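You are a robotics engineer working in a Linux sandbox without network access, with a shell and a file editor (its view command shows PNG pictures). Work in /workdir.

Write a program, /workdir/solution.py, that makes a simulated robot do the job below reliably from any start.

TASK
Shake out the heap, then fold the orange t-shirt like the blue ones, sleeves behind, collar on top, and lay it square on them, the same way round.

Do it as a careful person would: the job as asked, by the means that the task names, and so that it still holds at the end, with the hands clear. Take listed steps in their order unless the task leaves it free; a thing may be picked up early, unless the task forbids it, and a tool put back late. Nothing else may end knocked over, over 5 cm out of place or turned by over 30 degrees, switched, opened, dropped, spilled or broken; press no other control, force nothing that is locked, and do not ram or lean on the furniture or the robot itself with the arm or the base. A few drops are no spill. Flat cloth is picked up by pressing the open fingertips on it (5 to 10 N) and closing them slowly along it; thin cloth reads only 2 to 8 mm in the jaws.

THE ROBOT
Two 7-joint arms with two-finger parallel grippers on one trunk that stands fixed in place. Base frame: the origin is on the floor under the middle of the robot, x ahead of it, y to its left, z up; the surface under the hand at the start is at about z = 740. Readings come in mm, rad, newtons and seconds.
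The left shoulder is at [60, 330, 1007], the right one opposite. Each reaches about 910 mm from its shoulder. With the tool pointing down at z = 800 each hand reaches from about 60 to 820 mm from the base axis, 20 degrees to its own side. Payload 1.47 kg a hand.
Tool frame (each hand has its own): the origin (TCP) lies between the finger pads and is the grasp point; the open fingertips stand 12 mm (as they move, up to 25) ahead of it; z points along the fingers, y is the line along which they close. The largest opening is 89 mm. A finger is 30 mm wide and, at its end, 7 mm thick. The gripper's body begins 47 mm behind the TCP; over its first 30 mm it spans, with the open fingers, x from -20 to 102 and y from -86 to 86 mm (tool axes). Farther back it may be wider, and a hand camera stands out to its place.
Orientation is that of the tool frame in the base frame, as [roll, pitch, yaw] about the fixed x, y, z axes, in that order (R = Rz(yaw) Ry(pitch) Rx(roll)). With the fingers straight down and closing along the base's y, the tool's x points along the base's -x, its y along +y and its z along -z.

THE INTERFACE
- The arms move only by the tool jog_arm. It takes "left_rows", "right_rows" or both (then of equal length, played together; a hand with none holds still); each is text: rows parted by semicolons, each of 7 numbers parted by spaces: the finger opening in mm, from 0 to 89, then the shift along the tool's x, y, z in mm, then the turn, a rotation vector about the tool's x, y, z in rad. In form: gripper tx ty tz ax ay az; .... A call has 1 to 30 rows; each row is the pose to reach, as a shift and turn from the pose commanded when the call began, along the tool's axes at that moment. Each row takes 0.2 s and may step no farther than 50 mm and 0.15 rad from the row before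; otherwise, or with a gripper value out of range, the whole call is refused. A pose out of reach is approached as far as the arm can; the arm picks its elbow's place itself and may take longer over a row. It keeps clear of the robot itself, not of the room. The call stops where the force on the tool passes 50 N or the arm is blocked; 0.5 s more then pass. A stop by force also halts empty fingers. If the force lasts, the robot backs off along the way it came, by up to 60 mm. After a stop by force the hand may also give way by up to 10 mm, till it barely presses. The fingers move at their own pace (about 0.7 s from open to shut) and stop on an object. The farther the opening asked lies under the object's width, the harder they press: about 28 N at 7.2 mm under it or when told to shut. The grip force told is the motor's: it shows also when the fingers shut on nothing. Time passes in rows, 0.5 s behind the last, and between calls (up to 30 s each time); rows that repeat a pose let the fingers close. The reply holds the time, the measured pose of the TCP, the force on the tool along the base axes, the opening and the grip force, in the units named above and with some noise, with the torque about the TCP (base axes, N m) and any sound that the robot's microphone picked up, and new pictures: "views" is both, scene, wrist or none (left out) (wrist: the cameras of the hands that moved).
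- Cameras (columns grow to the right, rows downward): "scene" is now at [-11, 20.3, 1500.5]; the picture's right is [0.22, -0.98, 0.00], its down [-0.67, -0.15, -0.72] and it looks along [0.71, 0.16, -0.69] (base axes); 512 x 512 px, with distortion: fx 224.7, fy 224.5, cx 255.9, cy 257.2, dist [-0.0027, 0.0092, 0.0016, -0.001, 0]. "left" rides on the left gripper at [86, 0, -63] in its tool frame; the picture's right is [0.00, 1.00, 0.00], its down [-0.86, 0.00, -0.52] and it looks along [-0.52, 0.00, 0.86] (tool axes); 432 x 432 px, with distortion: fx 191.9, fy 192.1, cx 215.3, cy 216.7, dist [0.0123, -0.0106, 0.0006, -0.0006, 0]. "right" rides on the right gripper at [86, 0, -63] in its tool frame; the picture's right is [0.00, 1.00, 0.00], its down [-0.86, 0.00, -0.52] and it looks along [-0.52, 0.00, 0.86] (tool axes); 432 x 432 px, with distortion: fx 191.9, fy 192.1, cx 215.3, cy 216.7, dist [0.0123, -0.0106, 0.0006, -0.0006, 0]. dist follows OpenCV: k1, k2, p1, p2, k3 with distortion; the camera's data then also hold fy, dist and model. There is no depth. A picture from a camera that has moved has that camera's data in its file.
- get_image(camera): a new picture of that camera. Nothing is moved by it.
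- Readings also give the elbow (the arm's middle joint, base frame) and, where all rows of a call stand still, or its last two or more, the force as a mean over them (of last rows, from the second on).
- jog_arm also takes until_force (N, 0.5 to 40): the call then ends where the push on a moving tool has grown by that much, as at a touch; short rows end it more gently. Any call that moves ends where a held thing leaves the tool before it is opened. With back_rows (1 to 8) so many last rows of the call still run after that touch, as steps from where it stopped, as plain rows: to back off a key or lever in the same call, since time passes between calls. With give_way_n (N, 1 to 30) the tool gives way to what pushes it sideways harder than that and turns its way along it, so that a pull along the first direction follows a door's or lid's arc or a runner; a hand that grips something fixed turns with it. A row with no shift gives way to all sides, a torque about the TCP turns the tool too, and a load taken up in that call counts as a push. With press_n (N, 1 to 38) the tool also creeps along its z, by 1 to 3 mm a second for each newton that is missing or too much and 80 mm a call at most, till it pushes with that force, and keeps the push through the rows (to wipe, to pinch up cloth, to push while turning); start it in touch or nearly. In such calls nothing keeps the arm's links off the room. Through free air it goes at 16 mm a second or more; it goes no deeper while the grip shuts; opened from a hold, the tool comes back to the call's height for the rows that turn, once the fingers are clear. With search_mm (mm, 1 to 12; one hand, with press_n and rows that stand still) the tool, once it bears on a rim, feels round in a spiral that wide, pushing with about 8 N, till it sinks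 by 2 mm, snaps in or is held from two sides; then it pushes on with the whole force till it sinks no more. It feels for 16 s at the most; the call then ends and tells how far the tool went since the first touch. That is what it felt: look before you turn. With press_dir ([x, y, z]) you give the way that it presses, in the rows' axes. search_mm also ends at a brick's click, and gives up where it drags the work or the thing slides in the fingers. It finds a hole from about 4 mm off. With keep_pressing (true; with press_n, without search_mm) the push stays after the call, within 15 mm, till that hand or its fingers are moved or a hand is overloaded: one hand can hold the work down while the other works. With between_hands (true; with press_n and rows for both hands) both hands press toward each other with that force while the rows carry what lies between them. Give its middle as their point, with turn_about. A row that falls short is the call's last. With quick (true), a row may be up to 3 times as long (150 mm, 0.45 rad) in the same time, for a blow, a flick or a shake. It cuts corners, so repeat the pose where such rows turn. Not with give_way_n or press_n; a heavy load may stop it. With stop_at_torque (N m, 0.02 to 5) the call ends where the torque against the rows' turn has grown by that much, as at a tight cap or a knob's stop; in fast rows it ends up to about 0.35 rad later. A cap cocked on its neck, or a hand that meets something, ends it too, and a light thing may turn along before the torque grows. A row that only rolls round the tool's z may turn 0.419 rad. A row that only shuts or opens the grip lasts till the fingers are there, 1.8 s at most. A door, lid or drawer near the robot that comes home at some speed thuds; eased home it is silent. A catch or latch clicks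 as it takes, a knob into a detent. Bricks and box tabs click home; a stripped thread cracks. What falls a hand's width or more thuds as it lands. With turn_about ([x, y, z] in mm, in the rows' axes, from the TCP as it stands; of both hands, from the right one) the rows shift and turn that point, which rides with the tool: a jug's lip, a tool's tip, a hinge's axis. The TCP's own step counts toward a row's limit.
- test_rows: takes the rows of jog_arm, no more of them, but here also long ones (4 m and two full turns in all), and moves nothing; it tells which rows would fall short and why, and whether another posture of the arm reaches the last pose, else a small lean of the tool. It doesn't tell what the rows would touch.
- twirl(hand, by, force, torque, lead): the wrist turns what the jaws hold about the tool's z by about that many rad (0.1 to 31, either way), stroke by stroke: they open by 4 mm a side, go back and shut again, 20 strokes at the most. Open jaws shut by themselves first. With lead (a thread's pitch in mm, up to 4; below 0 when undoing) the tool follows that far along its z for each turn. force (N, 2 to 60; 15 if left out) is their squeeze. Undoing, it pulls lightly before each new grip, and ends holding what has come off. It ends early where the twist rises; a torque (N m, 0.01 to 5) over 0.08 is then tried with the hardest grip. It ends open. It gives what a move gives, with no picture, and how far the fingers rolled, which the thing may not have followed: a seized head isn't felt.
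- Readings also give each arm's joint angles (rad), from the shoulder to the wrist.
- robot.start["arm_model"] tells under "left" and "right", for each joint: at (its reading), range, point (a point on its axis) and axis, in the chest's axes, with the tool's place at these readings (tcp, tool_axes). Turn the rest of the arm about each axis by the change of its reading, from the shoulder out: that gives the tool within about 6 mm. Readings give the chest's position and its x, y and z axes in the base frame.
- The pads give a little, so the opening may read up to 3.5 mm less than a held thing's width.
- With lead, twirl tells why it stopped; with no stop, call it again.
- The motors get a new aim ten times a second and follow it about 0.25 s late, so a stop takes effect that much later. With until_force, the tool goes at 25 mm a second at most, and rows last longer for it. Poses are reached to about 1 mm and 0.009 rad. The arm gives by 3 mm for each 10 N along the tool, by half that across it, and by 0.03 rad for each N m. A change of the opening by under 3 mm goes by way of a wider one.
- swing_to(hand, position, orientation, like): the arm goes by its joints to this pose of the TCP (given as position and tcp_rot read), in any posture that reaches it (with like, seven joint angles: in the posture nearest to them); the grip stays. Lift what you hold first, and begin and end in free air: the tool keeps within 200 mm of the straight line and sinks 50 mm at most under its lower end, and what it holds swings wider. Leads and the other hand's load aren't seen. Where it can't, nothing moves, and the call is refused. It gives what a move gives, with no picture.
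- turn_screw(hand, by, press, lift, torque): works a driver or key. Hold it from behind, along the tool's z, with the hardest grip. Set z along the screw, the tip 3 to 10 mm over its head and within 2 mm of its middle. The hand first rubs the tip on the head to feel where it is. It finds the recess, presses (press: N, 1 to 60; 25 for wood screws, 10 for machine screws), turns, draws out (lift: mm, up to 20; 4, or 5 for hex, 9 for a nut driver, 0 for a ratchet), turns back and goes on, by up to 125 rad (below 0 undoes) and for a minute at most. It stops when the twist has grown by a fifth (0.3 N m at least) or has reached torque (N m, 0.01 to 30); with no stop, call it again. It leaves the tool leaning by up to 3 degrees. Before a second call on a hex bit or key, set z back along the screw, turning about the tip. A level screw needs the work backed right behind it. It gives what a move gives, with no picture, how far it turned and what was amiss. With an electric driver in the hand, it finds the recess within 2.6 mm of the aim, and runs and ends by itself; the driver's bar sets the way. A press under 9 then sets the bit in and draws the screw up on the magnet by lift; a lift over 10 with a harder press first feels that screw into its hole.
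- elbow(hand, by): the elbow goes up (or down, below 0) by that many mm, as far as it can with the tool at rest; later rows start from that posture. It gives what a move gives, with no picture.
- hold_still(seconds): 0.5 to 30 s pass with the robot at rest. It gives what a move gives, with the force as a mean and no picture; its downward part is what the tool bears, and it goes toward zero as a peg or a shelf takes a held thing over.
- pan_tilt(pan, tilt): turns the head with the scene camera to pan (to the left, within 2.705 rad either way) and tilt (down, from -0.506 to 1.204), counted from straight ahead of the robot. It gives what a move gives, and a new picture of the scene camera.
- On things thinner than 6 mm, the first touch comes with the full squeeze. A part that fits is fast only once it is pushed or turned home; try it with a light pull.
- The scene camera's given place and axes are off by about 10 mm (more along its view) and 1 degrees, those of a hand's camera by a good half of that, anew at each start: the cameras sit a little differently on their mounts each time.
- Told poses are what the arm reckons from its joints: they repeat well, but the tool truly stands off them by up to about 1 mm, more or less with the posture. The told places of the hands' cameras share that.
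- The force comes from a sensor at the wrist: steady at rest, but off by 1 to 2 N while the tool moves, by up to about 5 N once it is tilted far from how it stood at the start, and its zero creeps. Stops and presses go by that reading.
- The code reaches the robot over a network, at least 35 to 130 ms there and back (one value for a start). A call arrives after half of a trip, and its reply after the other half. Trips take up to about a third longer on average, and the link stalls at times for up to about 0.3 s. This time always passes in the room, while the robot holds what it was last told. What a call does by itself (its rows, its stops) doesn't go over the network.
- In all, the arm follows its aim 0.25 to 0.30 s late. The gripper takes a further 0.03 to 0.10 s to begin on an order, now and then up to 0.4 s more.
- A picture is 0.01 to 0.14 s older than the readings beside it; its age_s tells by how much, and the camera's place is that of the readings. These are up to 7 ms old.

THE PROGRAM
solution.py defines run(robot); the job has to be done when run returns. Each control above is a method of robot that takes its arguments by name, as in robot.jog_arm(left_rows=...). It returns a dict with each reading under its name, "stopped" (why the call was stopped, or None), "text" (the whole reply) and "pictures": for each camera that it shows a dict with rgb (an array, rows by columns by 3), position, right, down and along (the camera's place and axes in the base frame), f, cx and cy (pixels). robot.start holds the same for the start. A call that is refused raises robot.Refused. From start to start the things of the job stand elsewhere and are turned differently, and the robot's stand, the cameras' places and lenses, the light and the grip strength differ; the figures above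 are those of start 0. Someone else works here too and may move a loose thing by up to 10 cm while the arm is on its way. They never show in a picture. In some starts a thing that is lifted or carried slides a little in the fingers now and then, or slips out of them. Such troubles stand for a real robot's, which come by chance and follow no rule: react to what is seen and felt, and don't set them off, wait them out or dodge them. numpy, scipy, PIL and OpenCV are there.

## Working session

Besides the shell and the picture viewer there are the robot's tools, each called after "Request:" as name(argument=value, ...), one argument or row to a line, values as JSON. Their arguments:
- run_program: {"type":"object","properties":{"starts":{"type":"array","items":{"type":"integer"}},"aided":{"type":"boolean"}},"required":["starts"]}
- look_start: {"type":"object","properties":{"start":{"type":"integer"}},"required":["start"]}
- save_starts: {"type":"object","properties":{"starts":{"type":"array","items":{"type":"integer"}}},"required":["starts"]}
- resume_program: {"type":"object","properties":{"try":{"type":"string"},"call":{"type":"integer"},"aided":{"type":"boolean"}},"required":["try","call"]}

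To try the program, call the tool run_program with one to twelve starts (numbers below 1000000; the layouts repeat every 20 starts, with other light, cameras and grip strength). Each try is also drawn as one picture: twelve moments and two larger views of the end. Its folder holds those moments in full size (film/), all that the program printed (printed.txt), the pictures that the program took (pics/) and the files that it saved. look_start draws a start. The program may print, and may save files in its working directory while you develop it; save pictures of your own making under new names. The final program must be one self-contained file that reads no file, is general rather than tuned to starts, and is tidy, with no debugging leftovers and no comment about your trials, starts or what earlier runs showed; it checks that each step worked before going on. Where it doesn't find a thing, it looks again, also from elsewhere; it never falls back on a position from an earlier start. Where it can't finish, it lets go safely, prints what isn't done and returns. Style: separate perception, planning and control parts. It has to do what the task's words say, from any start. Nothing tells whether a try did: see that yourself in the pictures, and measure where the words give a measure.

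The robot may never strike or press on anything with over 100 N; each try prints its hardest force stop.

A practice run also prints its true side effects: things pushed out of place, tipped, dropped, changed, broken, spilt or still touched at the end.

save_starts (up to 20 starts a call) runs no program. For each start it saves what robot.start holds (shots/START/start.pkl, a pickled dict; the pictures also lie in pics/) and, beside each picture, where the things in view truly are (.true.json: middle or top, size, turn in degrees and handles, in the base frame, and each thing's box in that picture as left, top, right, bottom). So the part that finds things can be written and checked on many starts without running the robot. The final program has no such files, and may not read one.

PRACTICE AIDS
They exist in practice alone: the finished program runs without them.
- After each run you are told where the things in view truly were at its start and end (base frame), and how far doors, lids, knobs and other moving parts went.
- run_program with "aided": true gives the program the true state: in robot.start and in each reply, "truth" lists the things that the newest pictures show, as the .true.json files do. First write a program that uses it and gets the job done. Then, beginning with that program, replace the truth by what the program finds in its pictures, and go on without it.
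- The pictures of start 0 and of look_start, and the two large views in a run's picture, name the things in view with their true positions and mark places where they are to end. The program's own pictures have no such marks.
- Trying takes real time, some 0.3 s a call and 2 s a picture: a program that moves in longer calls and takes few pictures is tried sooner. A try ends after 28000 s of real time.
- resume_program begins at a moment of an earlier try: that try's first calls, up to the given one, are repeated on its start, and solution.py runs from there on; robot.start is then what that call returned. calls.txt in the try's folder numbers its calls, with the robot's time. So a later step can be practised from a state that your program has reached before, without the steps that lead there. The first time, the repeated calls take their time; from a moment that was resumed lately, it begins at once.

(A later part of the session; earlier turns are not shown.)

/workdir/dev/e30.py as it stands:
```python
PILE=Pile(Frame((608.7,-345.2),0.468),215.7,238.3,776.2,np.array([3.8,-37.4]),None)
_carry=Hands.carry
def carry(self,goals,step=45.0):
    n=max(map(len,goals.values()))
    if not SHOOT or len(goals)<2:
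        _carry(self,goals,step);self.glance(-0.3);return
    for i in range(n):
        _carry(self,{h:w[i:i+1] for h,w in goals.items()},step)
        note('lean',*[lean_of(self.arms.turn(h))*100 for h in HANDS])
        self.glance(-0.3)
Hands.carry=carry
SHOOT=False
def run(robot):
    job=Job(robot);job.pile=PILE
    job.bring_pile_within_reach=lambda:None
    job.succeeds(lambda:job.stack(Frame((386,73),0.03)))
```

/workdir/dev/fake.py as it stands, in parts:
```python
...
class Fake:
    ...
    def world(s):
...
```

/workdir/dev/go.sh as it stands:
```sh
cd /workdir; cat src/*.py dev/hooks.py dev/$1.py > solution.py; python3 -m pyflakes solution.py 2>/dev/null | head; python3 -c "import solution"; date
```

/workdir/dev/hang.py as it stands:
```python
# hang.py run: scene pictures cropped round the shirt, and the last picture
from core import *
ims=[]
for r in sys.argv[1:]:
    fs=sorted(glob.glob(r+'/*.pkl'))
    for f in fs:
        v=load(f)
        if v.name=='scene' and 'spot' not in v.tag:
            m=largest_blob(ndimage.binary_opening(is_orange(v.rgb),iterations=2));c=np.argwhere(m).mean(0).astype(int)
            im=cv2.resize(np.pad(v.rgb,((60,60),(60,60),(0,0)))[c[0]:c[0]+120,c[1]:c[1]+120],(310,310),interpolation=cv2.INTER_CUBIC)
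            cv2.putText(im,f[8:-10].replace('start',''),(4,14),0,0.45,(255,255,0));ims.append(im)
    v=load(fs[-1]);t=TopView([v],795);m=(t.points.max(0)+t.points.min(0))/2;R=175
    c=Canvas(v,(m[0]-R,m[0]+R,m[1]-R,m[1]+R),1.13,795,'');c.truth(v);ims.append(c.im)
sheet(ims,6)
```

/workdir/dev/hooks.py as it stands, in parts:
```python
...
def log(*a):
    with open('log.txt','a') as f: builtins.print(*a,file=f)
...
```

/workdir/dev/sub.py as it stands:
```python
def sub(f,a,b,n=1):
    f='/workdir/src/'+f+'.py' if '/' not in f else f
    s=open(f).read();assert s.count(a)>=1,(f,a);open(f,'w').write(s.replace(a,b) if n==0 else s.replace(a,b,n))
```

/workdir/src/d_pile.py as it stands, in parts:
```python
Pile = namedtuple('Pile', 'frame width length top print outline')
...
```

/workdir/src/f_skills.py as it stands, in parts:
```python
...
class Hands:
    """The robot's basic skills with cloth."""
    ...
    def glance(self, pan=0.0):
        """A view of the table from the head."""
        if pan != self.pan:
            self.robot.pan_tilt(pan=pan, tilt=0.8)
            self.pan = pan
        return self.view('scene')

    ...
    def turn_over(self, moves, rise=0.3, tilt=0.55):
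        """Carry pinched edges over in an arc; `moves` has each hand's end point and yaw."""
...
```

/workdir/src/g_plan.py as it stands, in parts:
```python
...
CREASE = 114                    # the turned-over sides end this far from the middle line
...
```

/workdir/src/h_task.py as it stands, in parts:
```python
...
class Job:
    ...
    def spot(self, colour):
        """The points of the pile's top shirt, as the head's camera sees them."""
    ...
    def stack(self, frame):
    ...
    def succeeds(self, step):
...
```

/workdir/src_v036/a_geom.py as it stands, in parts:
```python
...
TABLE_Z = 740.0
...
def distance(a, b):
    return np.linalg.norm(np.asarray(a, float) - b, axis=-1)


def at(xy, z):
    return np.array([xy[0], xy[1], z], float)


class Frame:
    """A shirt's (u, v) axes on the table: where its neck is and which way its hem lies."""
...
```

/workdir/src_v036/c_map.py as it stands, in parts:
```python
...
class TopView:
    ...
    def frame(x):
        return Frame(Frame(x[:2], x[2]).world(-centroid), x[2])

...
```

View /workdir/pics/a.png

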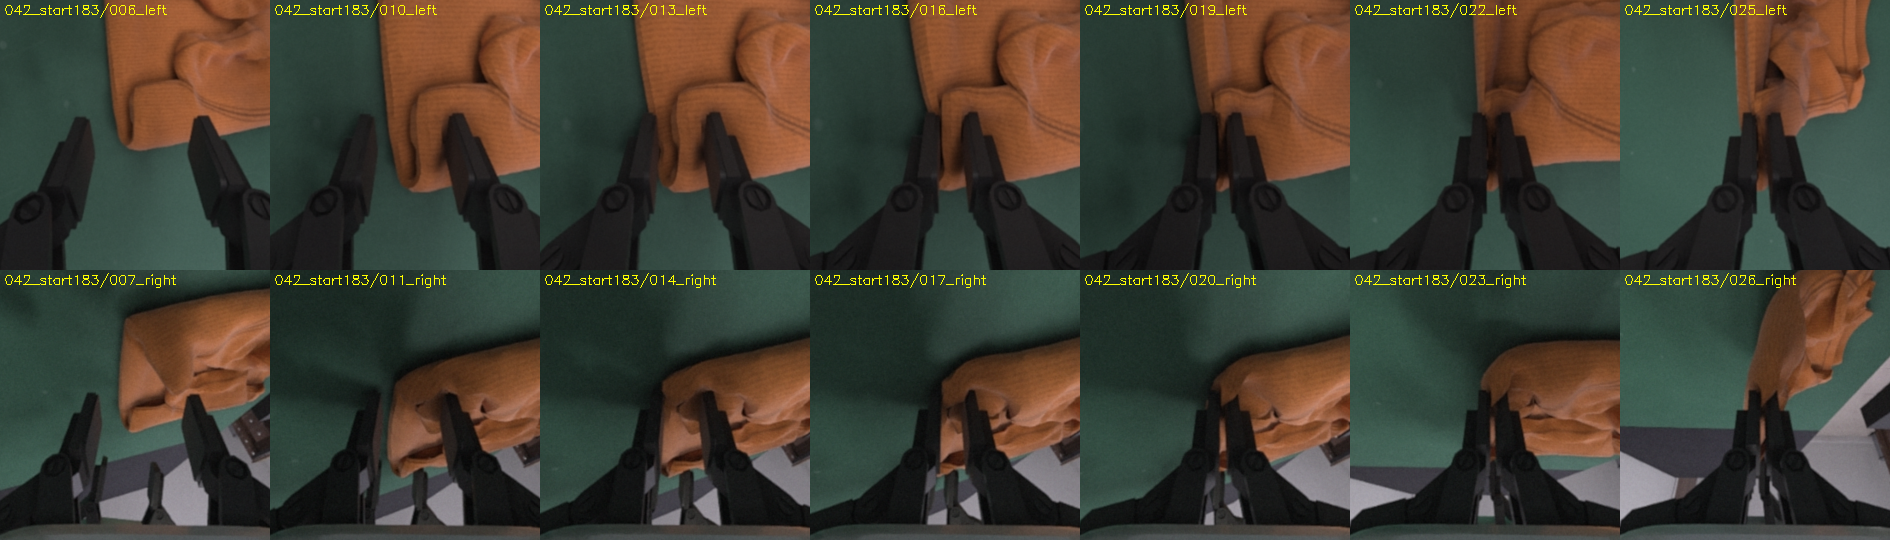

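```bash
cd /workdir/dev; cp e30.py e32.py; cat >> e32.py <<'E'
PACKET_GRIP=24
_way=plan_packet_way
def plan_packet_way(frame,apart,*a): return _way(frame,apart-6,*a)
E
python3 - <<'E'
from sub import sub
sub('h_task',"(62 - half, 45, 0.2), (37 - half, 24, 0.28)","(PACKET_GRIP + 28 - half, 45, 0.2), (PACKET_GRIP + 3 - half, 24, 0.28)")
E
cat > res.sh <<'E'
cd /workdir/dev; r=$(ls -d ../runs/0* | tail -1); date; cut -c1-250 $r/log.txt | sed 's/j\[[^]]*\]//g' | grep -E "pick_up|lay_on|NOTE" | grep -vE "park|pic (left|right)" | cut -c1-190; python3 hang.py $r
E
sh go.sh e32
```

```text
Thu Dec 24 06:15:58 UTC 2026
```

Request:
resume_program(
  try="038_start183",
  call=132,
  aided=true,
)

```text
start 183: the program ran to its end; ended at 250 s after 28 calls; force stops 0; side effects: none; picture: runs/043_start183/film.png
truly, at the start (base frame, mm): orange club t-shirt middle [485.0, 95.0, 777.0], its own corners (two of the hem, then the upper outer ends) [[473.0, 163.0, 742.0], [503.0, 119.0, 742.0], [495.0, -14.0, 741.0], [422.0, 109.0, 745.0]], the middle of its top edge [478.0, 59.0, 797.0], 16% lying open; folded club t-shirt middle [610.0, -345.0, 771.0], turned -62.0 degrees; folded club t-shirt middle [615.0, -340.0, 750.0], turned -63.0 degrees
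truly, at the end (base frame, mm): orange club t-shirt middle [609.0, -345.0, 794.0], its own corners (two of the hem, then the upper outer ends) [[693.0, -278.0, 783.0], [719.0, -320.0, 783.0], [658.0, -379.0, 792.0], [603.0, -319.0, 791.0]], the middle of its top edge [727.0, -284.0, 794.0], 30% lying open; folded club t-shirt middle [610.0, -345.0, 771.0], turned -62.0 degrees; folded club t-shirt middle [615.0, -340.0, 750.0], turned -63.0 degrees
Setback: the shirt is not of the size of the blue ones.
```

```bash
sh /workdir/dev/res.sh
```

```text
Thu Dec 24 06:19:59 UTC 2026
NOTE find_packet [386.6  73.2] 0.03 228.902 259.106 0.921
8 [14s sim 211.0] pinch_once/pinch/pick_up l:[638, 153, 756] w45.2 F[-0.4, 1.8, -0.4]  r:[640, 13, 754] w44.8 F[0.8, -0.7, 2.0] 
9 [31s sim 213.3] pinch_once/pinch/pick_up l:[616, 149, 754] w6.4 F[1.3, 2.2, 4.6]  r:[617, 13, 750] w5.2 F[1.8, -1.1, 3.8] 
10 [55s sim 216.9] reach/pick_up/stack l:[428, 155, 1048] w3.2 F[-0.3, 0.5, -0.5]  r:[434, 1, 1051] w2.4 F[-0.2, -1.2, 0.1] 
11 [64s sim 218.2] pick_up/stack/run l:[428, 155, 1048] w3.2 F[-0.3, 0.5, -0.7]  r:[434, 1, 1050] w2.4 F[0.4, -1.0, 0.2] 
12 pic scene pick_up/stack/run [[401.0, 135.0, 824.0], [418.0, 37.0, 830.0], [388.0, 28.0, 872.0], [404.0, 88.0, 892.0]] [433.0, 81.0, 804.0] 0.1
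13 [110s sim 224.5] reach/lay_on_pile/stack l:[661, -222, 985] w3.2 F[0.6, 0.4, -0.1]  r:[727, -362, 987] w2.4 F[0.1, -0.9, -0.1] 
14 pic scene lay_on_pile/stack/run [[713.0, -272.0, 778.0], [733.0, -313.0, 770.0], [694.0, -366.0, 801.0], [681.0, -288.0, 826.0]] [740.0, -274.0, 742.0] 0.11
15 [147s sim 228.7] reach/lay_on_pile/stack l:[484, -323, 800] w3.2 F[1.1, -0.2, 1.4]  r:[551, -459, 800] w2.4 F[0.5, -1.2, 0.7] 
16 pic scene lay_on_pile/stack/run [[693.0, -278.0, 783.0], [719.0, -320.0, 783.0], [656.0, -380.0, 794.0], [601.0, -319.0, 794.0]] [725.0, -284.0, 797.0] 0.3
17 [163s sim 231.4] let_go/lay_on_pile/stack l:[440, -345, 844] w30.4 F[0.4, -0.5, 0.7]  r:[507, -481, 845] w30.4 F[0.4, -2.0, 0.2] 
18 [164s sim 233.6] open/lay_on_pile/stack l:[438, -344, 897] w40.5 F[0.5, -0.4, 0.7]  r:[507, -482, 900] w40.5 F[0.9, -2.0, -0.1] 
NOTE find_pile [ 620.9 -338.3] 0.477 [240.8 247.9 807.7] [  3.8 -40.6] bulge 6.68 fill 0.876
NOTE find_fault is not of the size of the blue ones edges [-11.6   7.6] [13.2 20.1] 0.009
NOTE PRINT Setback: the shirt is not of the size of the blue ones.
```

View /workdir/pics/a.png

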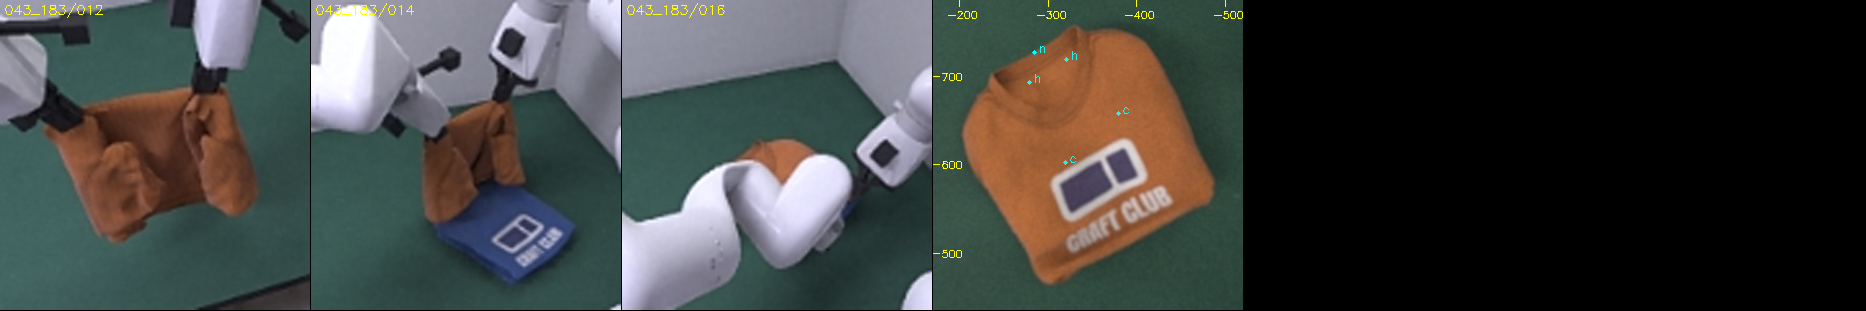

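```bash
cd /workdir/dev; sed -n 138,146p ../runs/037_start177/calls.txt | tr '\n' '|'; grep -E "^4[4-8] " ../runs/037_start177/log.txt | cut -c1-100
cat > e33.py <<'E'
PILES={0:Pile(Frame((608.7,-345.2),0.468),215.7,238.3,776.2,np.array([3.8,-37.4]),None),
 1:Pile(Frame((572.7,-281.5),-0.038),214.5,238.3,775.9,np.array([6,-37.7]),None)}
_carry=Hands.carry
def carry(self,goals,step=45.0):
    _carry(self,goals,step);self.glance(-0.3)
Hands.carry=carry
def run(robot):
    job=Job(robot);c=job.spot(is_blue).mean(0)
    job.pile=min(PILES.values(),key=lambda p:distance(p.frame.origin,c))
    job.bring_pile_within_reach=lambda:None
    job.succeeds(lambda:job.stack(Frame((390,80),0.03)))
E
python3 - <<'E'
from sub import sub
sub('g_plan','PACKET_GRIP = 34 ','PACKET_GRIP = 28 ')
sub('h_task',"packet.frame.angle), distance(left, right)\n","packet.frame.angle), distance(left, right) - 6\n")
E
sh go.sh e33
```

```text
138 197.1 s jog_arm|139 198.1 s jog_arm|140 198.1 s get_image|141 199.5 s jog_arm|142 201.0 s jog_arm|143 201.0 s get_image|144 202.3 s jog_arm|145 204.2 s jog_arm|146 204.2 s get_image|44 pic right look/measure_pile/bring_pile_within_reach [[409.0, 162.0, 762.0], [435.0, 11.0, 754.0],
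45 [184s sim 199.5] park/look/look_at_folds r:[399, -399, 1050] w40.0 F[-0.6, 0.8, 0.0] j[-0.2 -0.5 
46 [185s sim 201.0] look/look_at_folds/stack l:[425, 93, 1007] w88.8 F[-0.4, -0.1, 0.4] j[ 0.2 -0.4 
47 pic left look/look_at_folds/stack [[409.0, 162.0, 762.0], [435.0, 11.0, 754.0], [511.0, 84.0, 770
48 [188s sim 202.3] park/pick_up/stack l:[395, 400, 1047] w40.0 F[-0.3, 0.0, -0.2] j[ 0.  -0.5 -0.2 
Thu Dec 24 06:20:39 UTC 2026
```

Request:
resume_program(
  try="037_start177",
  call=141,
  aided=true,
)

```text
start 177: the program ran to its end; ended at 243 s after 32 calls; force stops 0; side effects: none; picture: runs/044_start177/film.png
truly, at the start (base frame, mm): orange club t-shirt middle [505.0, 71.0, 777.0], its own corners (two of the hem, then the upper outer ends) [[517.0, 3.0, 742.0], [487.0, 48.0, 742.0], [495.0, 181.0, 741.0], [568.0, 57.0, 745.0]], the middle of its top edge [512.0, 107.0, 797.0], 16% lying open; folded club t-shirt middle [575.0, -312.0, 771.0], turned -105.0 degrees; folded club t-shirt middle [581.0, -317.0, 750.0], turned -106.0 degrees
truly, at the end (base frame, mm): orange club t-shirt middle [571.0, -284.0, 794.0], its own corners (two of the hem, then the upper outer ends) [[683.0, -237.0, 783.0], [656.0, -349.0, 790.0], [625.0, -304.0, 785.0], [588.0, -251.0, 783.0]], the middle of its top edge [704.0, -277.0, 785.0], 31% lying open; folded club t-shirt middle [574.0, -281.0, 771.0], turned -91.0 degrees; folded club t-shirt middle [580.0, -282.0, 750.0], turned -93.0 degrees
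Setback: the shirt is not of the size of the blue ones.
```

```bash
sh /workdir/dev/res.sh
```

```text
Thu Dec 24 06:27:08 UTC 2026
NOTE find_packet [401.1  91.4] 0.05 236.297 251.737 0.918
13 [24s sim 210.4] pinch_once/pinch/pick_up l:[636, 177, 756] w49.2 F[-0.3, 0.2, 0.5]  r:[644, 34, 753] w48.8 F[0.4, 0.4, 0.8] 
14 [42s sim 212.7] pinch_once/pinch/pick_up l:[612, 173, 754] w5.3 F[0.9, 0.3, 5.1]  r:[620, 34, 749] w8.1 F[1.7, 1.2, 3.9] 
15 [77s sim 216.9] reach/pick_up/stack l:[430, 172, 1037] w4.8 F[-0.4, -0.8, -0.1]  r:[436, 19, 1036] w4.4 F[-0.1, 1.7, -0.4] 
16 [86s sim 218.2] pick_up/stack/run l:[430, 172, 1037] w4.8 F[-0.5, -0.9, -0.2]  r:[436, 19, 1036] w4.4 F[-0.1, 1.8, -0.4] 
17 pic scene pick_up/stack/run [[389.0, 161.0, 825.0], [412.0, 15.0, 836.0], [417.0, 75.0, 856.0], [401.0, 122.0, 890.0]] [426.0, 111.0, 794.0] 0.09
18 [124s sim 223.7] reach/lay_on_pile/stack l:[672, -206, 976] w4.4 F[-0.6, -0.5, -0.3]  r:[664, -362, 977] w3.9 F[0.3, 1.5, -0.8] 
19 pic scene lay_on_pile/stack/run [[697.0, -245.0, 763.0], [695.0, -350.0, 781.0], [648.0, -302.0, 796.0], [643.0, -259.0, 825.0]] [722.0, -282.0, 742.0] 0.11
20 [148s sim 227.1] reach/lay_on_pile/stack l:[481, -200, 799] w4.8 F[0.8, -1.6, 2.2]  r:[474, -355, 800] w3.9 F[1.9, 2.1, 2.5] 
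21 pic scene lay_on_pile/stack/run [[682.0, -237.0, 783.0], [655.0, -350.0, 790.0], [624.0, -304.0, 786.0], [588.0, -251.0, 783.0]] [702.0, -278.0, 788.0] 0.29
22 [159s sim 228.9] let_go/lay_on_pile/stack l:[430, -198, 843] w29.7 F[-0.3, 0.1, -0.1]  r:[423, -353, 843] w29.9 F[0.4, 0.4, -0.4] 
23 [160s sim 231.1] open/lay_on_pile/stack l:[430, -198, 897] w39.6 F[-0.6, 0.1, 0.3]  r:[423, -353, 899] w40.0 F[0.5, 0.7, -0.2] 
NOTE find_pile [ 581.7 -285.4] -0.051 [246.3 250.4 811.1] [  7.7 -33. ] bulge 12.647 fill 0.851
NOTE find_fault is not of the size of the blue ones edges [-19.6   3.6] [12.3 16. ] -0.013
NOTE PRINT Setback: the shirt is not of the size of the blue ones.
```

View /workdir/pics/a.png

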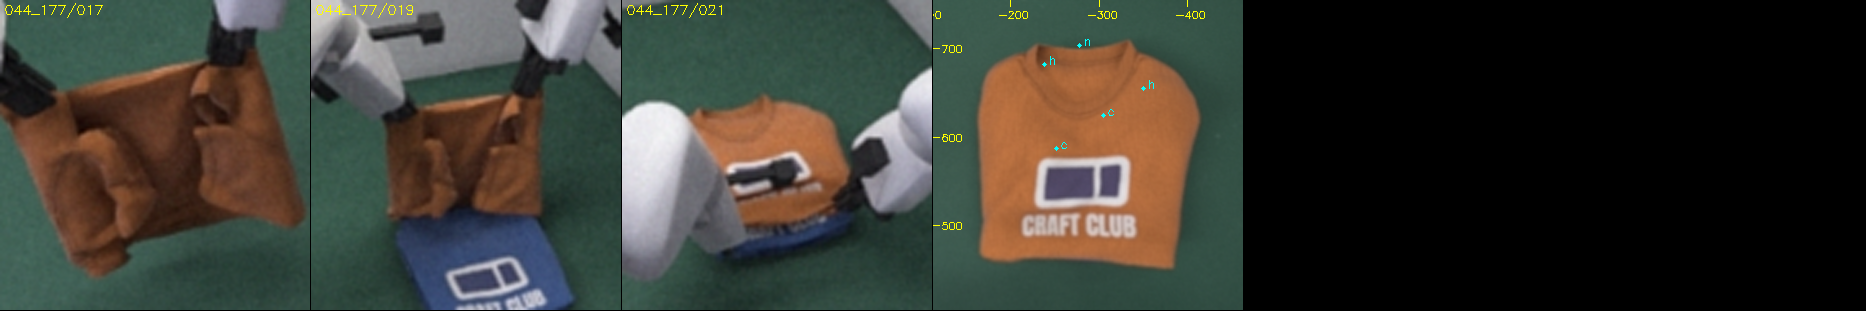

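```bash
cd /workdir/dev; python3 - <<'E'
from sub import sub
sub('g_plan',"CREASE = 114                    # the turned-over sides end this far from the middle line\n","CREASE = 108                    # the turned-over sides end this far from the middle line\nSLANT = 0.05                    # and close in by this angle towards the collar\n")
sub('g_plan','SIDE_GRIP = 140 ','SIDE_GRIP = 135 ')
sub('g_plan',"PACKET_LEAN = {'left': -0.5, 'right': 0.3}\nSWING = 90\n","PACKET_LEAN = {'left': -0.5, 'right': 0.2}\nSWING = 90                      # the hanging shirt's end swings this far for each rad that the hands roll\n")
sub('g_plan',"sideways = -0.35 if","sideways = -0.45 if")
sub('h_task','''        over = frame.world((2 * side * CREASE - u, v))
        self.hands.turn_over({hand: (at(over, TABLE_Z + 34), self.arms.state[hand][3])}, rise=0.35, tilt=0)
''','''        over = frame.world((2 * side * CREASE - u, v + 2 * SLANT * (abs(u) - CREASE)))
        self.hands.turn_over({hand: (at(over, TABLE_Z + 34), self.arms.state[hand][3] + 2 * side * SLANT)},
                             rise=0.35, tilt=0)
''')
sub('h_task',"(PACKET_GRIP + 28 - half, 45, 0.2), (PACKET_GRIP + 3 - half, 24, 0.28)","(PACKET_GRIP + 19 - half, 45, 0.2), (PACKET_GRIP - 6 - half, 24, 0.28)")
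sub('d_lie',"(abs(side * u - 135) < 50)","(abs(side * u - 130) < 50)")
E
grep -n "def lay_on_pile" -A 18 ../src/h_task.py; sh go.sh full; python3 fake.py 2 >/dev/null 2>&1; tail -5 /tmp/f/log.txt | cut -c1-200
```

```text
251:    def lay_on_pile(self, packet, apart):
252-        """Lay the hanging packet on the pile, collar first, which turns it face up."""
253-        def way(*stations):
254-            stations = [(v, self.pile.top + up, lean) for v, up, lean in stations]
255-            return plan_packet_way(self.pile.frame, apart, stations, self.hands.table)
256-
257-        half, hang = packet.length / 2, packet.length - 4
258-        self.on_pile = True
259-        hanging = way((half + 15, hang + 30, 0), (half + OVERSHOOT, hang + 25, 0),
260-                      (half + OVERSHOOT, hang - 30, 0), (half - 30, hang - 45, 0))
261-        self.hands.carry(offset_swing(hanging, self.pile.frame), step=30)
262-        self.hands.carry(way((half - 0.5 * hang, 0.58 * hang, 0), (PACKET_GRIP + 19 - half, 45, 0.2), (PACKET_GRIP - 6 - half, 24, 0.28)), step=25)
263-        self.hands.let_go({hand: -self.pile.frame.v for hand in HANDS}, opening=30, slide=40)
264-        self.hands.open(*HANDS)
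265-
266-    def stack(self, frame):
267-        self.bring_pile_within_reach()
268-        top = self.look_at_folds(frame, z=TABLE_Z + 12)
269-        packet = find_packet(top, frame.angle)
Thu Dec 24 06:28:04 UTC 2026
211 [13s sim 250.4] look/measure_pile/turn_pile_back r:[467, -413, 1068] w89.0 F[0.0, 0.0, 0.0] j[ 1.4 -0.6 -0.8  2.2 -0.4  1.4 -2.4] 
212 pic right look/measure_pile/turn_pile_back
NOTE find_pile [ 544.2 -480.4] -2.872 [219.9 246.2 815.8] [ -0.2 -39.1] bulge 3.1 fill 0.955
213 [13s sim 251.2] park/run r:[400, -400, 1050] w40.0 F[0.0, 0.0, 0.0] j[ 1.4 -0.6 -0.8  2.2 -0.4  1.4 -2.4] 
214 [13s sim 251.2] swing/park/run l:[400, 400, 1050] w40.0 F[0.0, 0.0, 0.0] j[ 0.7 -0.3 -0.3  2.1 -0.1  1.3 -2.7] r:[400, -400, 1050] w40.0 F[0.0, 0.0, 0.0] j[ 1.4 -0.6 -0.8  2.2 -0.4  1.4 -2.4] 
```

Request:
run_program(
  starts=[184,185,186,187,188,189,190,191,192,197,199,202],
  aided=true,
)

```text
start 184: the program ran to its end; ended at 292 s after 176 calls; force stops 0; side effects: none; picture: runs/045_start184/film.png
truly, at the start (base frame, mm): orange club t-shirt middle [505.0, 71.0, 777.0], its own corners (two of the hem, then the upper outer ends) [[517.0, 3.0, 742.0], [487.0, 48.0, 742.0], [495.0, 181.0, 741.0], [568.0, 57.0, 745.0]], the middle of its top edge [512.0, 107.0, 797.0], 16% lying open; folded club t-shirt middle [649.0, -477.0, 771.0], turned -109.0 degrees; folded club t-shirt middle [655.0, -478.0, 750.0], turned -111.0 degrees
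truly, at the end (base frame, mm): orange club t-shirt middle [616.0, -443.0, 794.0], its own corners (two of the hem, then the upper outer ends) [[712.0, -467.0, 791.0], [690.0, -558.0, 790.0], [627.0, -459.0, 782.0], [607.0, -406.0, 782.0]], the middle of its top edge [733.0, -504.0, 788.0], 29% lying open; folded club t-shirt middle [628.0, -458.0, 771.0], turned -114.0 degrees; folded club t-shirt middle [633.0, -458.0, 750.0], turned -116.0 degrees

start 185: the program ran to its end; ended at 228 s after 151 calls; force stops 0; side effects: none; picture: runs/045_start185/film.png
truly, at the start (base frame, mm): orange club t-shirt middle [505.0, 71.0, 777.0], its own corners (two of the hem, then the upper outer ends) [[517.0, 3.0, 742.0], [487.0, 48.0, 742.0], [495.0, 181.0, 741.0], [568.0, 57.0, 745.0]], the middle of its top edge [512.0, 107.0, 797.0], 16% lying open; folded club t-shirt middle [654.0, -297.0, 771.0], turned -59.0 degrees; folded club t-shirt middle [659.0, -292.0, 750.0], turned -60.0 degrees
truly, at the end (base frame, mm): orange club t-shirt middle [632.0, -303.0, 794.0], its own corners (two of the hem, then the upper outer ends) [[712.0, -199.0, 783.0], [756.0, -314.0, 793.0], [649.0, -330.0, 785.0], [629.0, -291.0, 783.0]], the middle of its top edge [740.0, -236.0, 789.0], 29% lying open; folded club t-shirt middle [654.0, -297.0, 771.0], turned -59.0 degrees; folded club t-shirt middle [659.0, -292.0, 750.0], turned -60.0 degrees

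start 186: the program ran to its end; ended at 221 s after 150 calls; force stops 0; side effects: none; picture: runs/045_start186/film.png
truly, at the start (base frame, mm): orange club t-shirt middle [505.0, 71.0, 777.0], its own corners (two of the hem, then the upper outer ends) [[517.0, 3.0, 742.0], [487.0, 48.0, 742.0], [495.0, 181.0, 741.0], [568.0, 57.0, 745.0]], the middle of its top edge [512.0, 107.0, 797.0], 16% lying open; folded club t-shirt middle [484.0, -407.0, 771.0], turned -84.0 degrees; folded club t-shirt middle [494.0, -401.0, 750.0], turned -86.0 degrees
truly, at the end (base frame, mm): orange club t-shirt middle [459.0, -404.0, 795.0], its own corners (two of the hem, then the upper outer ends) [[562.0, -357.0, 786.0], [546.0, -423.0, 791.0], [478.0, -400.0, 787.0], [480.0, -394.0, 786.0]], the middle of its top edge [588.0, -400.0, 785.0], 28% lying open; folded club t-shirt middle [484.0, -407.0, 771.0], turned -84.0 degrees; folded club t-shirt middle [494.0, -401.0, 750.0], turned -86.0 degrees

start 187: the program ran to its end; ended at 577 s after 338 calls; force stops 0; side effects: none; picture: runs/045_start187/film.png
truly, at the start (base frame, mm): orange club t-shirt middle [505.0, 71.0, 777.0], its own corners (two of the hem, then the upper outer ends) [[517.0, 3.0, 742.0], [487.0, 48.0, 742.0], [495.0, 181.0, 741.0], [568.0, 57.0, 745.0]], the middle of its top edge [512.0, 107.0, 797.0], 16% lying open; folded club t-shirt middle [485.0, -415.0, 771.0], turned -78.0 degrees; folded club t-shirt middle [493.0, -405.0, 750.0], turned -80.0 degrees
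truly, at the end (base frame, mm): orange club t-shirt middle [466.0, -420.0, 796.0], its own corners (two of the hem, then the upper outer ends) [[557.0, -350.0, 793.0], [571.0, -452.0, 790.0], [472.0, -464.0, 782.0], [481.0, -402.0, 789.0]], the middle of its top edge [594.0, -396.0, 785.0], 27% lying open; folded club t-shirt middle [485.0, -415.0, 771.0], turned -78.0 degrees; folded club t-shirt middle [493.0, -405.0, 750.0], turned -80.0 degrees
Setback: the shirt is not a rectangle.

start 188: the program ran to its end; ended at 573 s after 339 calls; force stops 0; side effects: none; picture: runs/045_start188/film.png
truly, at the start (base frame, mm): orange club t-shirt middle [486.0, 73.0, 775.0], its own corners (two of the hem, then the upper outer ends) [[567.0, 69.0, 742.0], [491.0, 50.0, 741.0], [469.0, 171.0, 741.0], [547.0, 0.0, 744.0]], the middle of its top edge [395.0, 126.0, 741.0], 17% lying open; folded club t-shirt middle [496.0, -298.0, 771.0], turned -104.0 degrees; folded club t-shirt middle [503.0, -303.0, 750.0], turned -105.0 degrees
truly, at the end (base frame, mm): orange club t-shirt middle [479.0, -289.0, 795.0], its own corners (two of the hem, then the upper outer ends) [[581.0, -287.0, 797.0], [579.0, -345.0, 793.0], [476.0, -336.0, 782.0], [495.0, -292.0, 797.0]], the middle of its top edge [601.0, -315.0, 788.0], 27% lying open; folded club t-shirt middle [496.0, -298.0, 771.0], turned -104.0 degrees; folded club t-shirt middle [503.0, -303.0, 750.0], turned -105.0 degrees
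Setback: the shirt is not a rectangle.

start 189: the program ran to its end; ended at 459 s after 262 calls; force stops 0; side effects: none; picture: runs/045_start189/film.png
truly, at the start (base frame, mm): orange club t-shirt middle [486.0, 73.0, 775.0], its own corners (two of the hem, then the upper outer ends) [[567.0, 69.0, 742.0], [491.0, 50.0, 741.0], [469.0, 171.0, 741.0], [547.0, 0.0, 744.0]], the middle of its top edge [395.0, 126.0, 741.0], 17% lying open; folded club t-shirt middle [629.0, -395.0, 771.0], turned -104.0 degrees; folded club t-shirt middle [635.0, -400.0, 750.0], turned -106.0 degrees
truly, at the end (base frame, mm): orange club t-shirt middle [595.0, -375.0, 793.0], its own corners (two of the hem, then the upper outer ends) [[683.0, -377.0, 783.0], [668.0, -479.0, 784.0], [637.0, -390.0, 800.0], [623.0, -363.0, 782.0]], the middle of its top edge [715.0, -421.0, 784.0], 30% lying open; folded club t-shirt middle [612.0, -382.0, 771.0], turned -107.0 degrees; folded club t-shirt middle [617.0, -387.0, 750.0], turned -110.0 degrees
Setback: the shirt is not of the size of the blue ones.
Not done: the orange t-shirt does not lie neatly folded on the pile.

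start 190: the program ran to its end; ended at 375 s after 231 calls; force stops 0; side effects: none; picture: runs/045_start190/film.png
truly, at the start (base frame, mm): orange club t-shirt middle [486.0, 73.0, 775.0], its own corners (two of the hem, then the upper outer ends) [[567.0, 69.0, 742.0], [491.0, 50.0, 741.0], [469.0, 171.0, 741.0], [547.0, 0.0, 744.0]], the middle of its top edge [395.0, 126.0, 741.0], 17% lying open; folded club t-shirt middle [606.0, -380.0, 771.0], turned -100.0 degrees; folded club t-shirt middle [612.0, -387.0, 750.0], turned -101.0 degrees
truly, at the end (base frame, mm): orange club t-shirt middle [581.0, -363.0, 792.0], its own corners (two of the hem, then the upper outer ends) [[677.0, -387.0, 790.0], [666.0, -431.0, 786.0], [619.0, -377.0, 794.0], [584.0, -273.0, 783.0]], the middle of its top edge [702.0, -410.0, 784.0], 29% lying open; folded club t-shirt middle [595.0, -372.0, 771.0], turned -101.0 degrees; folded club t-shirt middle [601.0, -381.0, 750.0], turned -103.0 degrees
Setback: the shirt is not a rectangle.
Not done: the orange t-shirt does not lie neatly folded on the pile.

start 191: the program ran to its end; ended at 573 s after 348 calls; force stops 0; side effects: none; picture: runs/045_start191/film.png
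truly, at the start (base frame, mm): orange club t-shirt middle [505.0, 71.0, 777.0], its own corners (two of the hem, then the upper outer ends) [[517.0, 3.0, 742.0], [487.0, 48.0, 742.0], [495.0, 181.0, 741.0], [568.0, 57.0, 745.0]], the middle of its top edge [512.0, 107.0, 797.0], 16% lying open; folded club t-shirt middle [499.0, -374.0, 771.0], turned -114.0 degrees; folded club t-shirt middle [505.0, -372.0, 750.0], turned -115.0 degrees
truly, at the end (base frame, mm): orange club t-shirt middle [474.0, -351.0, 796.0], its own corners (two of the hem, then the upper outer ends) [[606.0, -366.0, 793.0], [544.0, -421.0, 794.0], [485.0, -373.0, 785.0], [482.0, -350.0, 785.0]], the middle of its top edge [589.0, -407.0, 787.0], 26% lying open; folded club t-shirt middle [490.0, -368.0, 771.0], turned -116.0 degrees; folded club t-shirt middle [496.0, -366.0, 750.0], turned -118.0 degrees
Setback: the folds are askew.

start 192: the program ran to its end; ended at 409 s after 252 calls; force stops 0; side effects: none; picture: runs/045_start192/film.png
truly, at the start (base frame, mm): orange club t-shirt middle [504.0, 93.0, 775.0], its own corners (two of the hem, then the upper outer ends) [[423.0, 98.0, 742.0], [499.0, 116.0, 741.0], [521.0, -5.0, 741.0], [443.0, 166.0, 744.0]], the middle of its top edge [595.0, 40.0, 741.0], 17% lying open; folded club t-shirt middle [468.0, -341.0, 771.0], turned -84.0 degrees; folded club t-shirt middle [478.0, -334.0, 750.0], turned -85.0 degrees
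truly, at the end (base frame, mm): orange club t-shirt middle [442.0, -331.0, 794.0], its own corners (two of the hem, then the upper outer ends) [[570.0, -287.0, 793.0], [553.0, -332.0, 789.0], [433.0, -372.0, 782.0], [423.0, -293.0, 789.0]], the middle of its top edge [557.0, -319.0, 806.0], 27% lying open; folded club t-shirt middle [468.0, -341.0, 771.0], turned -84.0 degrees; folded club t-shirt middle [478.0, -334.0, 750.0], turned -85.0 degrees
Setback: the shirt is not a rectangle.
Not done: the orange t-shirt does not lie neatly folded on the pile.

start 197: the program ran to its end; ended at 578 s after 349 calls; force stops 0; side effects: none; picture: runs/045_start197/film.png
truly, at the start (base frame, mm): orange club t-shirt middle [505.0, 71.0, 777.0], its own corners (two of the hem, then the upper outer ends) [[517.0, 3.0, 742.0], [487.0, 48.0, 742.0], [495.0, 181.0, 741.0], [568.0, 57.0, 745.0]], the middle of its top edge [512.0, 107.0, 797.0], 16% lying open; folded club t-shirt middle [575.0, -312.0, 771.0], turned -105.0 degrees; folded club t-shirt middle [581.0, -317.0, 750.0], turned -106.0 degrees
truly, at the end (base frame, mm): orange club t-shirt middle [554.0, -302.0, 792.0], its own corners (two of the hem, then the upper outer ends) [[679.0, -295.0, 783.0], [643.0, -351.0, 785.0], [521.0, -367.0, 782.0], [574.0, -236.0, 782.0]], the middle of its top edge [685.0, -328.0, 793.0], 30% lying open; folded club t-shirt middle [570.0, -311.0, 771.0], turned -108.0 degrees; folded club t-shirt middle [575.0, -314.0, 750.0], turned -110.0 degrees
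Setback: the shirt does not show its collar in the middle.
Setback: the shirt is not of the size of the blue ones.
Not done: the orange t-shirt does not lie neatly folded on the pile.

start 199: the program ran to its end; ended at 345 s after 218 calls; force stops 0; side effects: none; picture: runs/045_start199/film.png
truly, at the start (base frame, mm): orange club t-shirt middle [486.0, 73.0, 775.0], its own corners (two of the hem, then the upper outer ends) [[567.0, 69.0, 742.0], [491.0, 50.0, 741.0], [469.0, 171.0, 741.0], [547.0, 0.0, 744.0]], the middle of its top edge [395.0, 126.0, 741.0], 17% lying open; folded club t-shirt middle [500.0, -377.0, 771.0], turned -113.0 degrees; folded club t-shirt middle [506.0, -376.0, 750.0], turned -115.0 degrees
truly, at the end (base frame, mm): orange club t-shirt middle [481.0, -370.0, 794.0], its own corners (two of the hem, then the upper outer ends) [[591.0, -375.0, 783.0], [543.0, -465.0, 793.0], [472.0, -363.0, 782.0], [494.0, -346.0, 782.0]], the middle of its top edge [603.0, -429.0, 783.0], 30% lying open; folded club t-shirt middle [495.0, -375.0, 771.0], turned -111.0 degrees; folded club t-shirt middle [504.0, -373.0, 750.0], turned -110.0 degrees

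start 202: the program ran to its end; ended at 493 s after 305 calls; force stops 0; side effects: none; picture: runs/045_start202/film.png
truly, at the start (base frame, mm): orange club t-shirt middle [505.0, 71.0, 777.0], its own corners (two of the hem, then the upper outer ends) [[517.0, 3.0, 742.0], [487.0, 48.0, 742.0], [495.0, 181.0, 741.0], [568.0, 57.0, 745.0]], the middle of its top edge [512.0, 107.0, 797.0], 16% lying open; folded club t-shirt middle [542.0, -481.0, 771.0], turned -73.0 degrees; folded club t-shirt middle [549.0, -471.0, 750.0], turned -75.0 degrees
truly, at the end (base frame, mm): orange club t-shirt middle [518.0, -475.0, 795.0], its own corners (two of the hem, then the upper outer ends) [[615.0, -405.0, 783.0], [604.0, -477.0, 787.0], [520.0, -517.0, 782.0], [531.0, -471.0, 786.0]], the middle of its top edge [634.0, -422.0, 790.0], 28% lying open; folded club t-shirt middle [533.0, -464.0, 771.0], turned -65.0 degrees; folded club t-shirt middle [539.0, -461.0, 750.0], turned -66.0 degrees
Setback: the shirt has something sticking out.
Setback: the shirt is not a rectangle.
Not done: the orange t-shirt does not lie neatly folded on the pile.
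```

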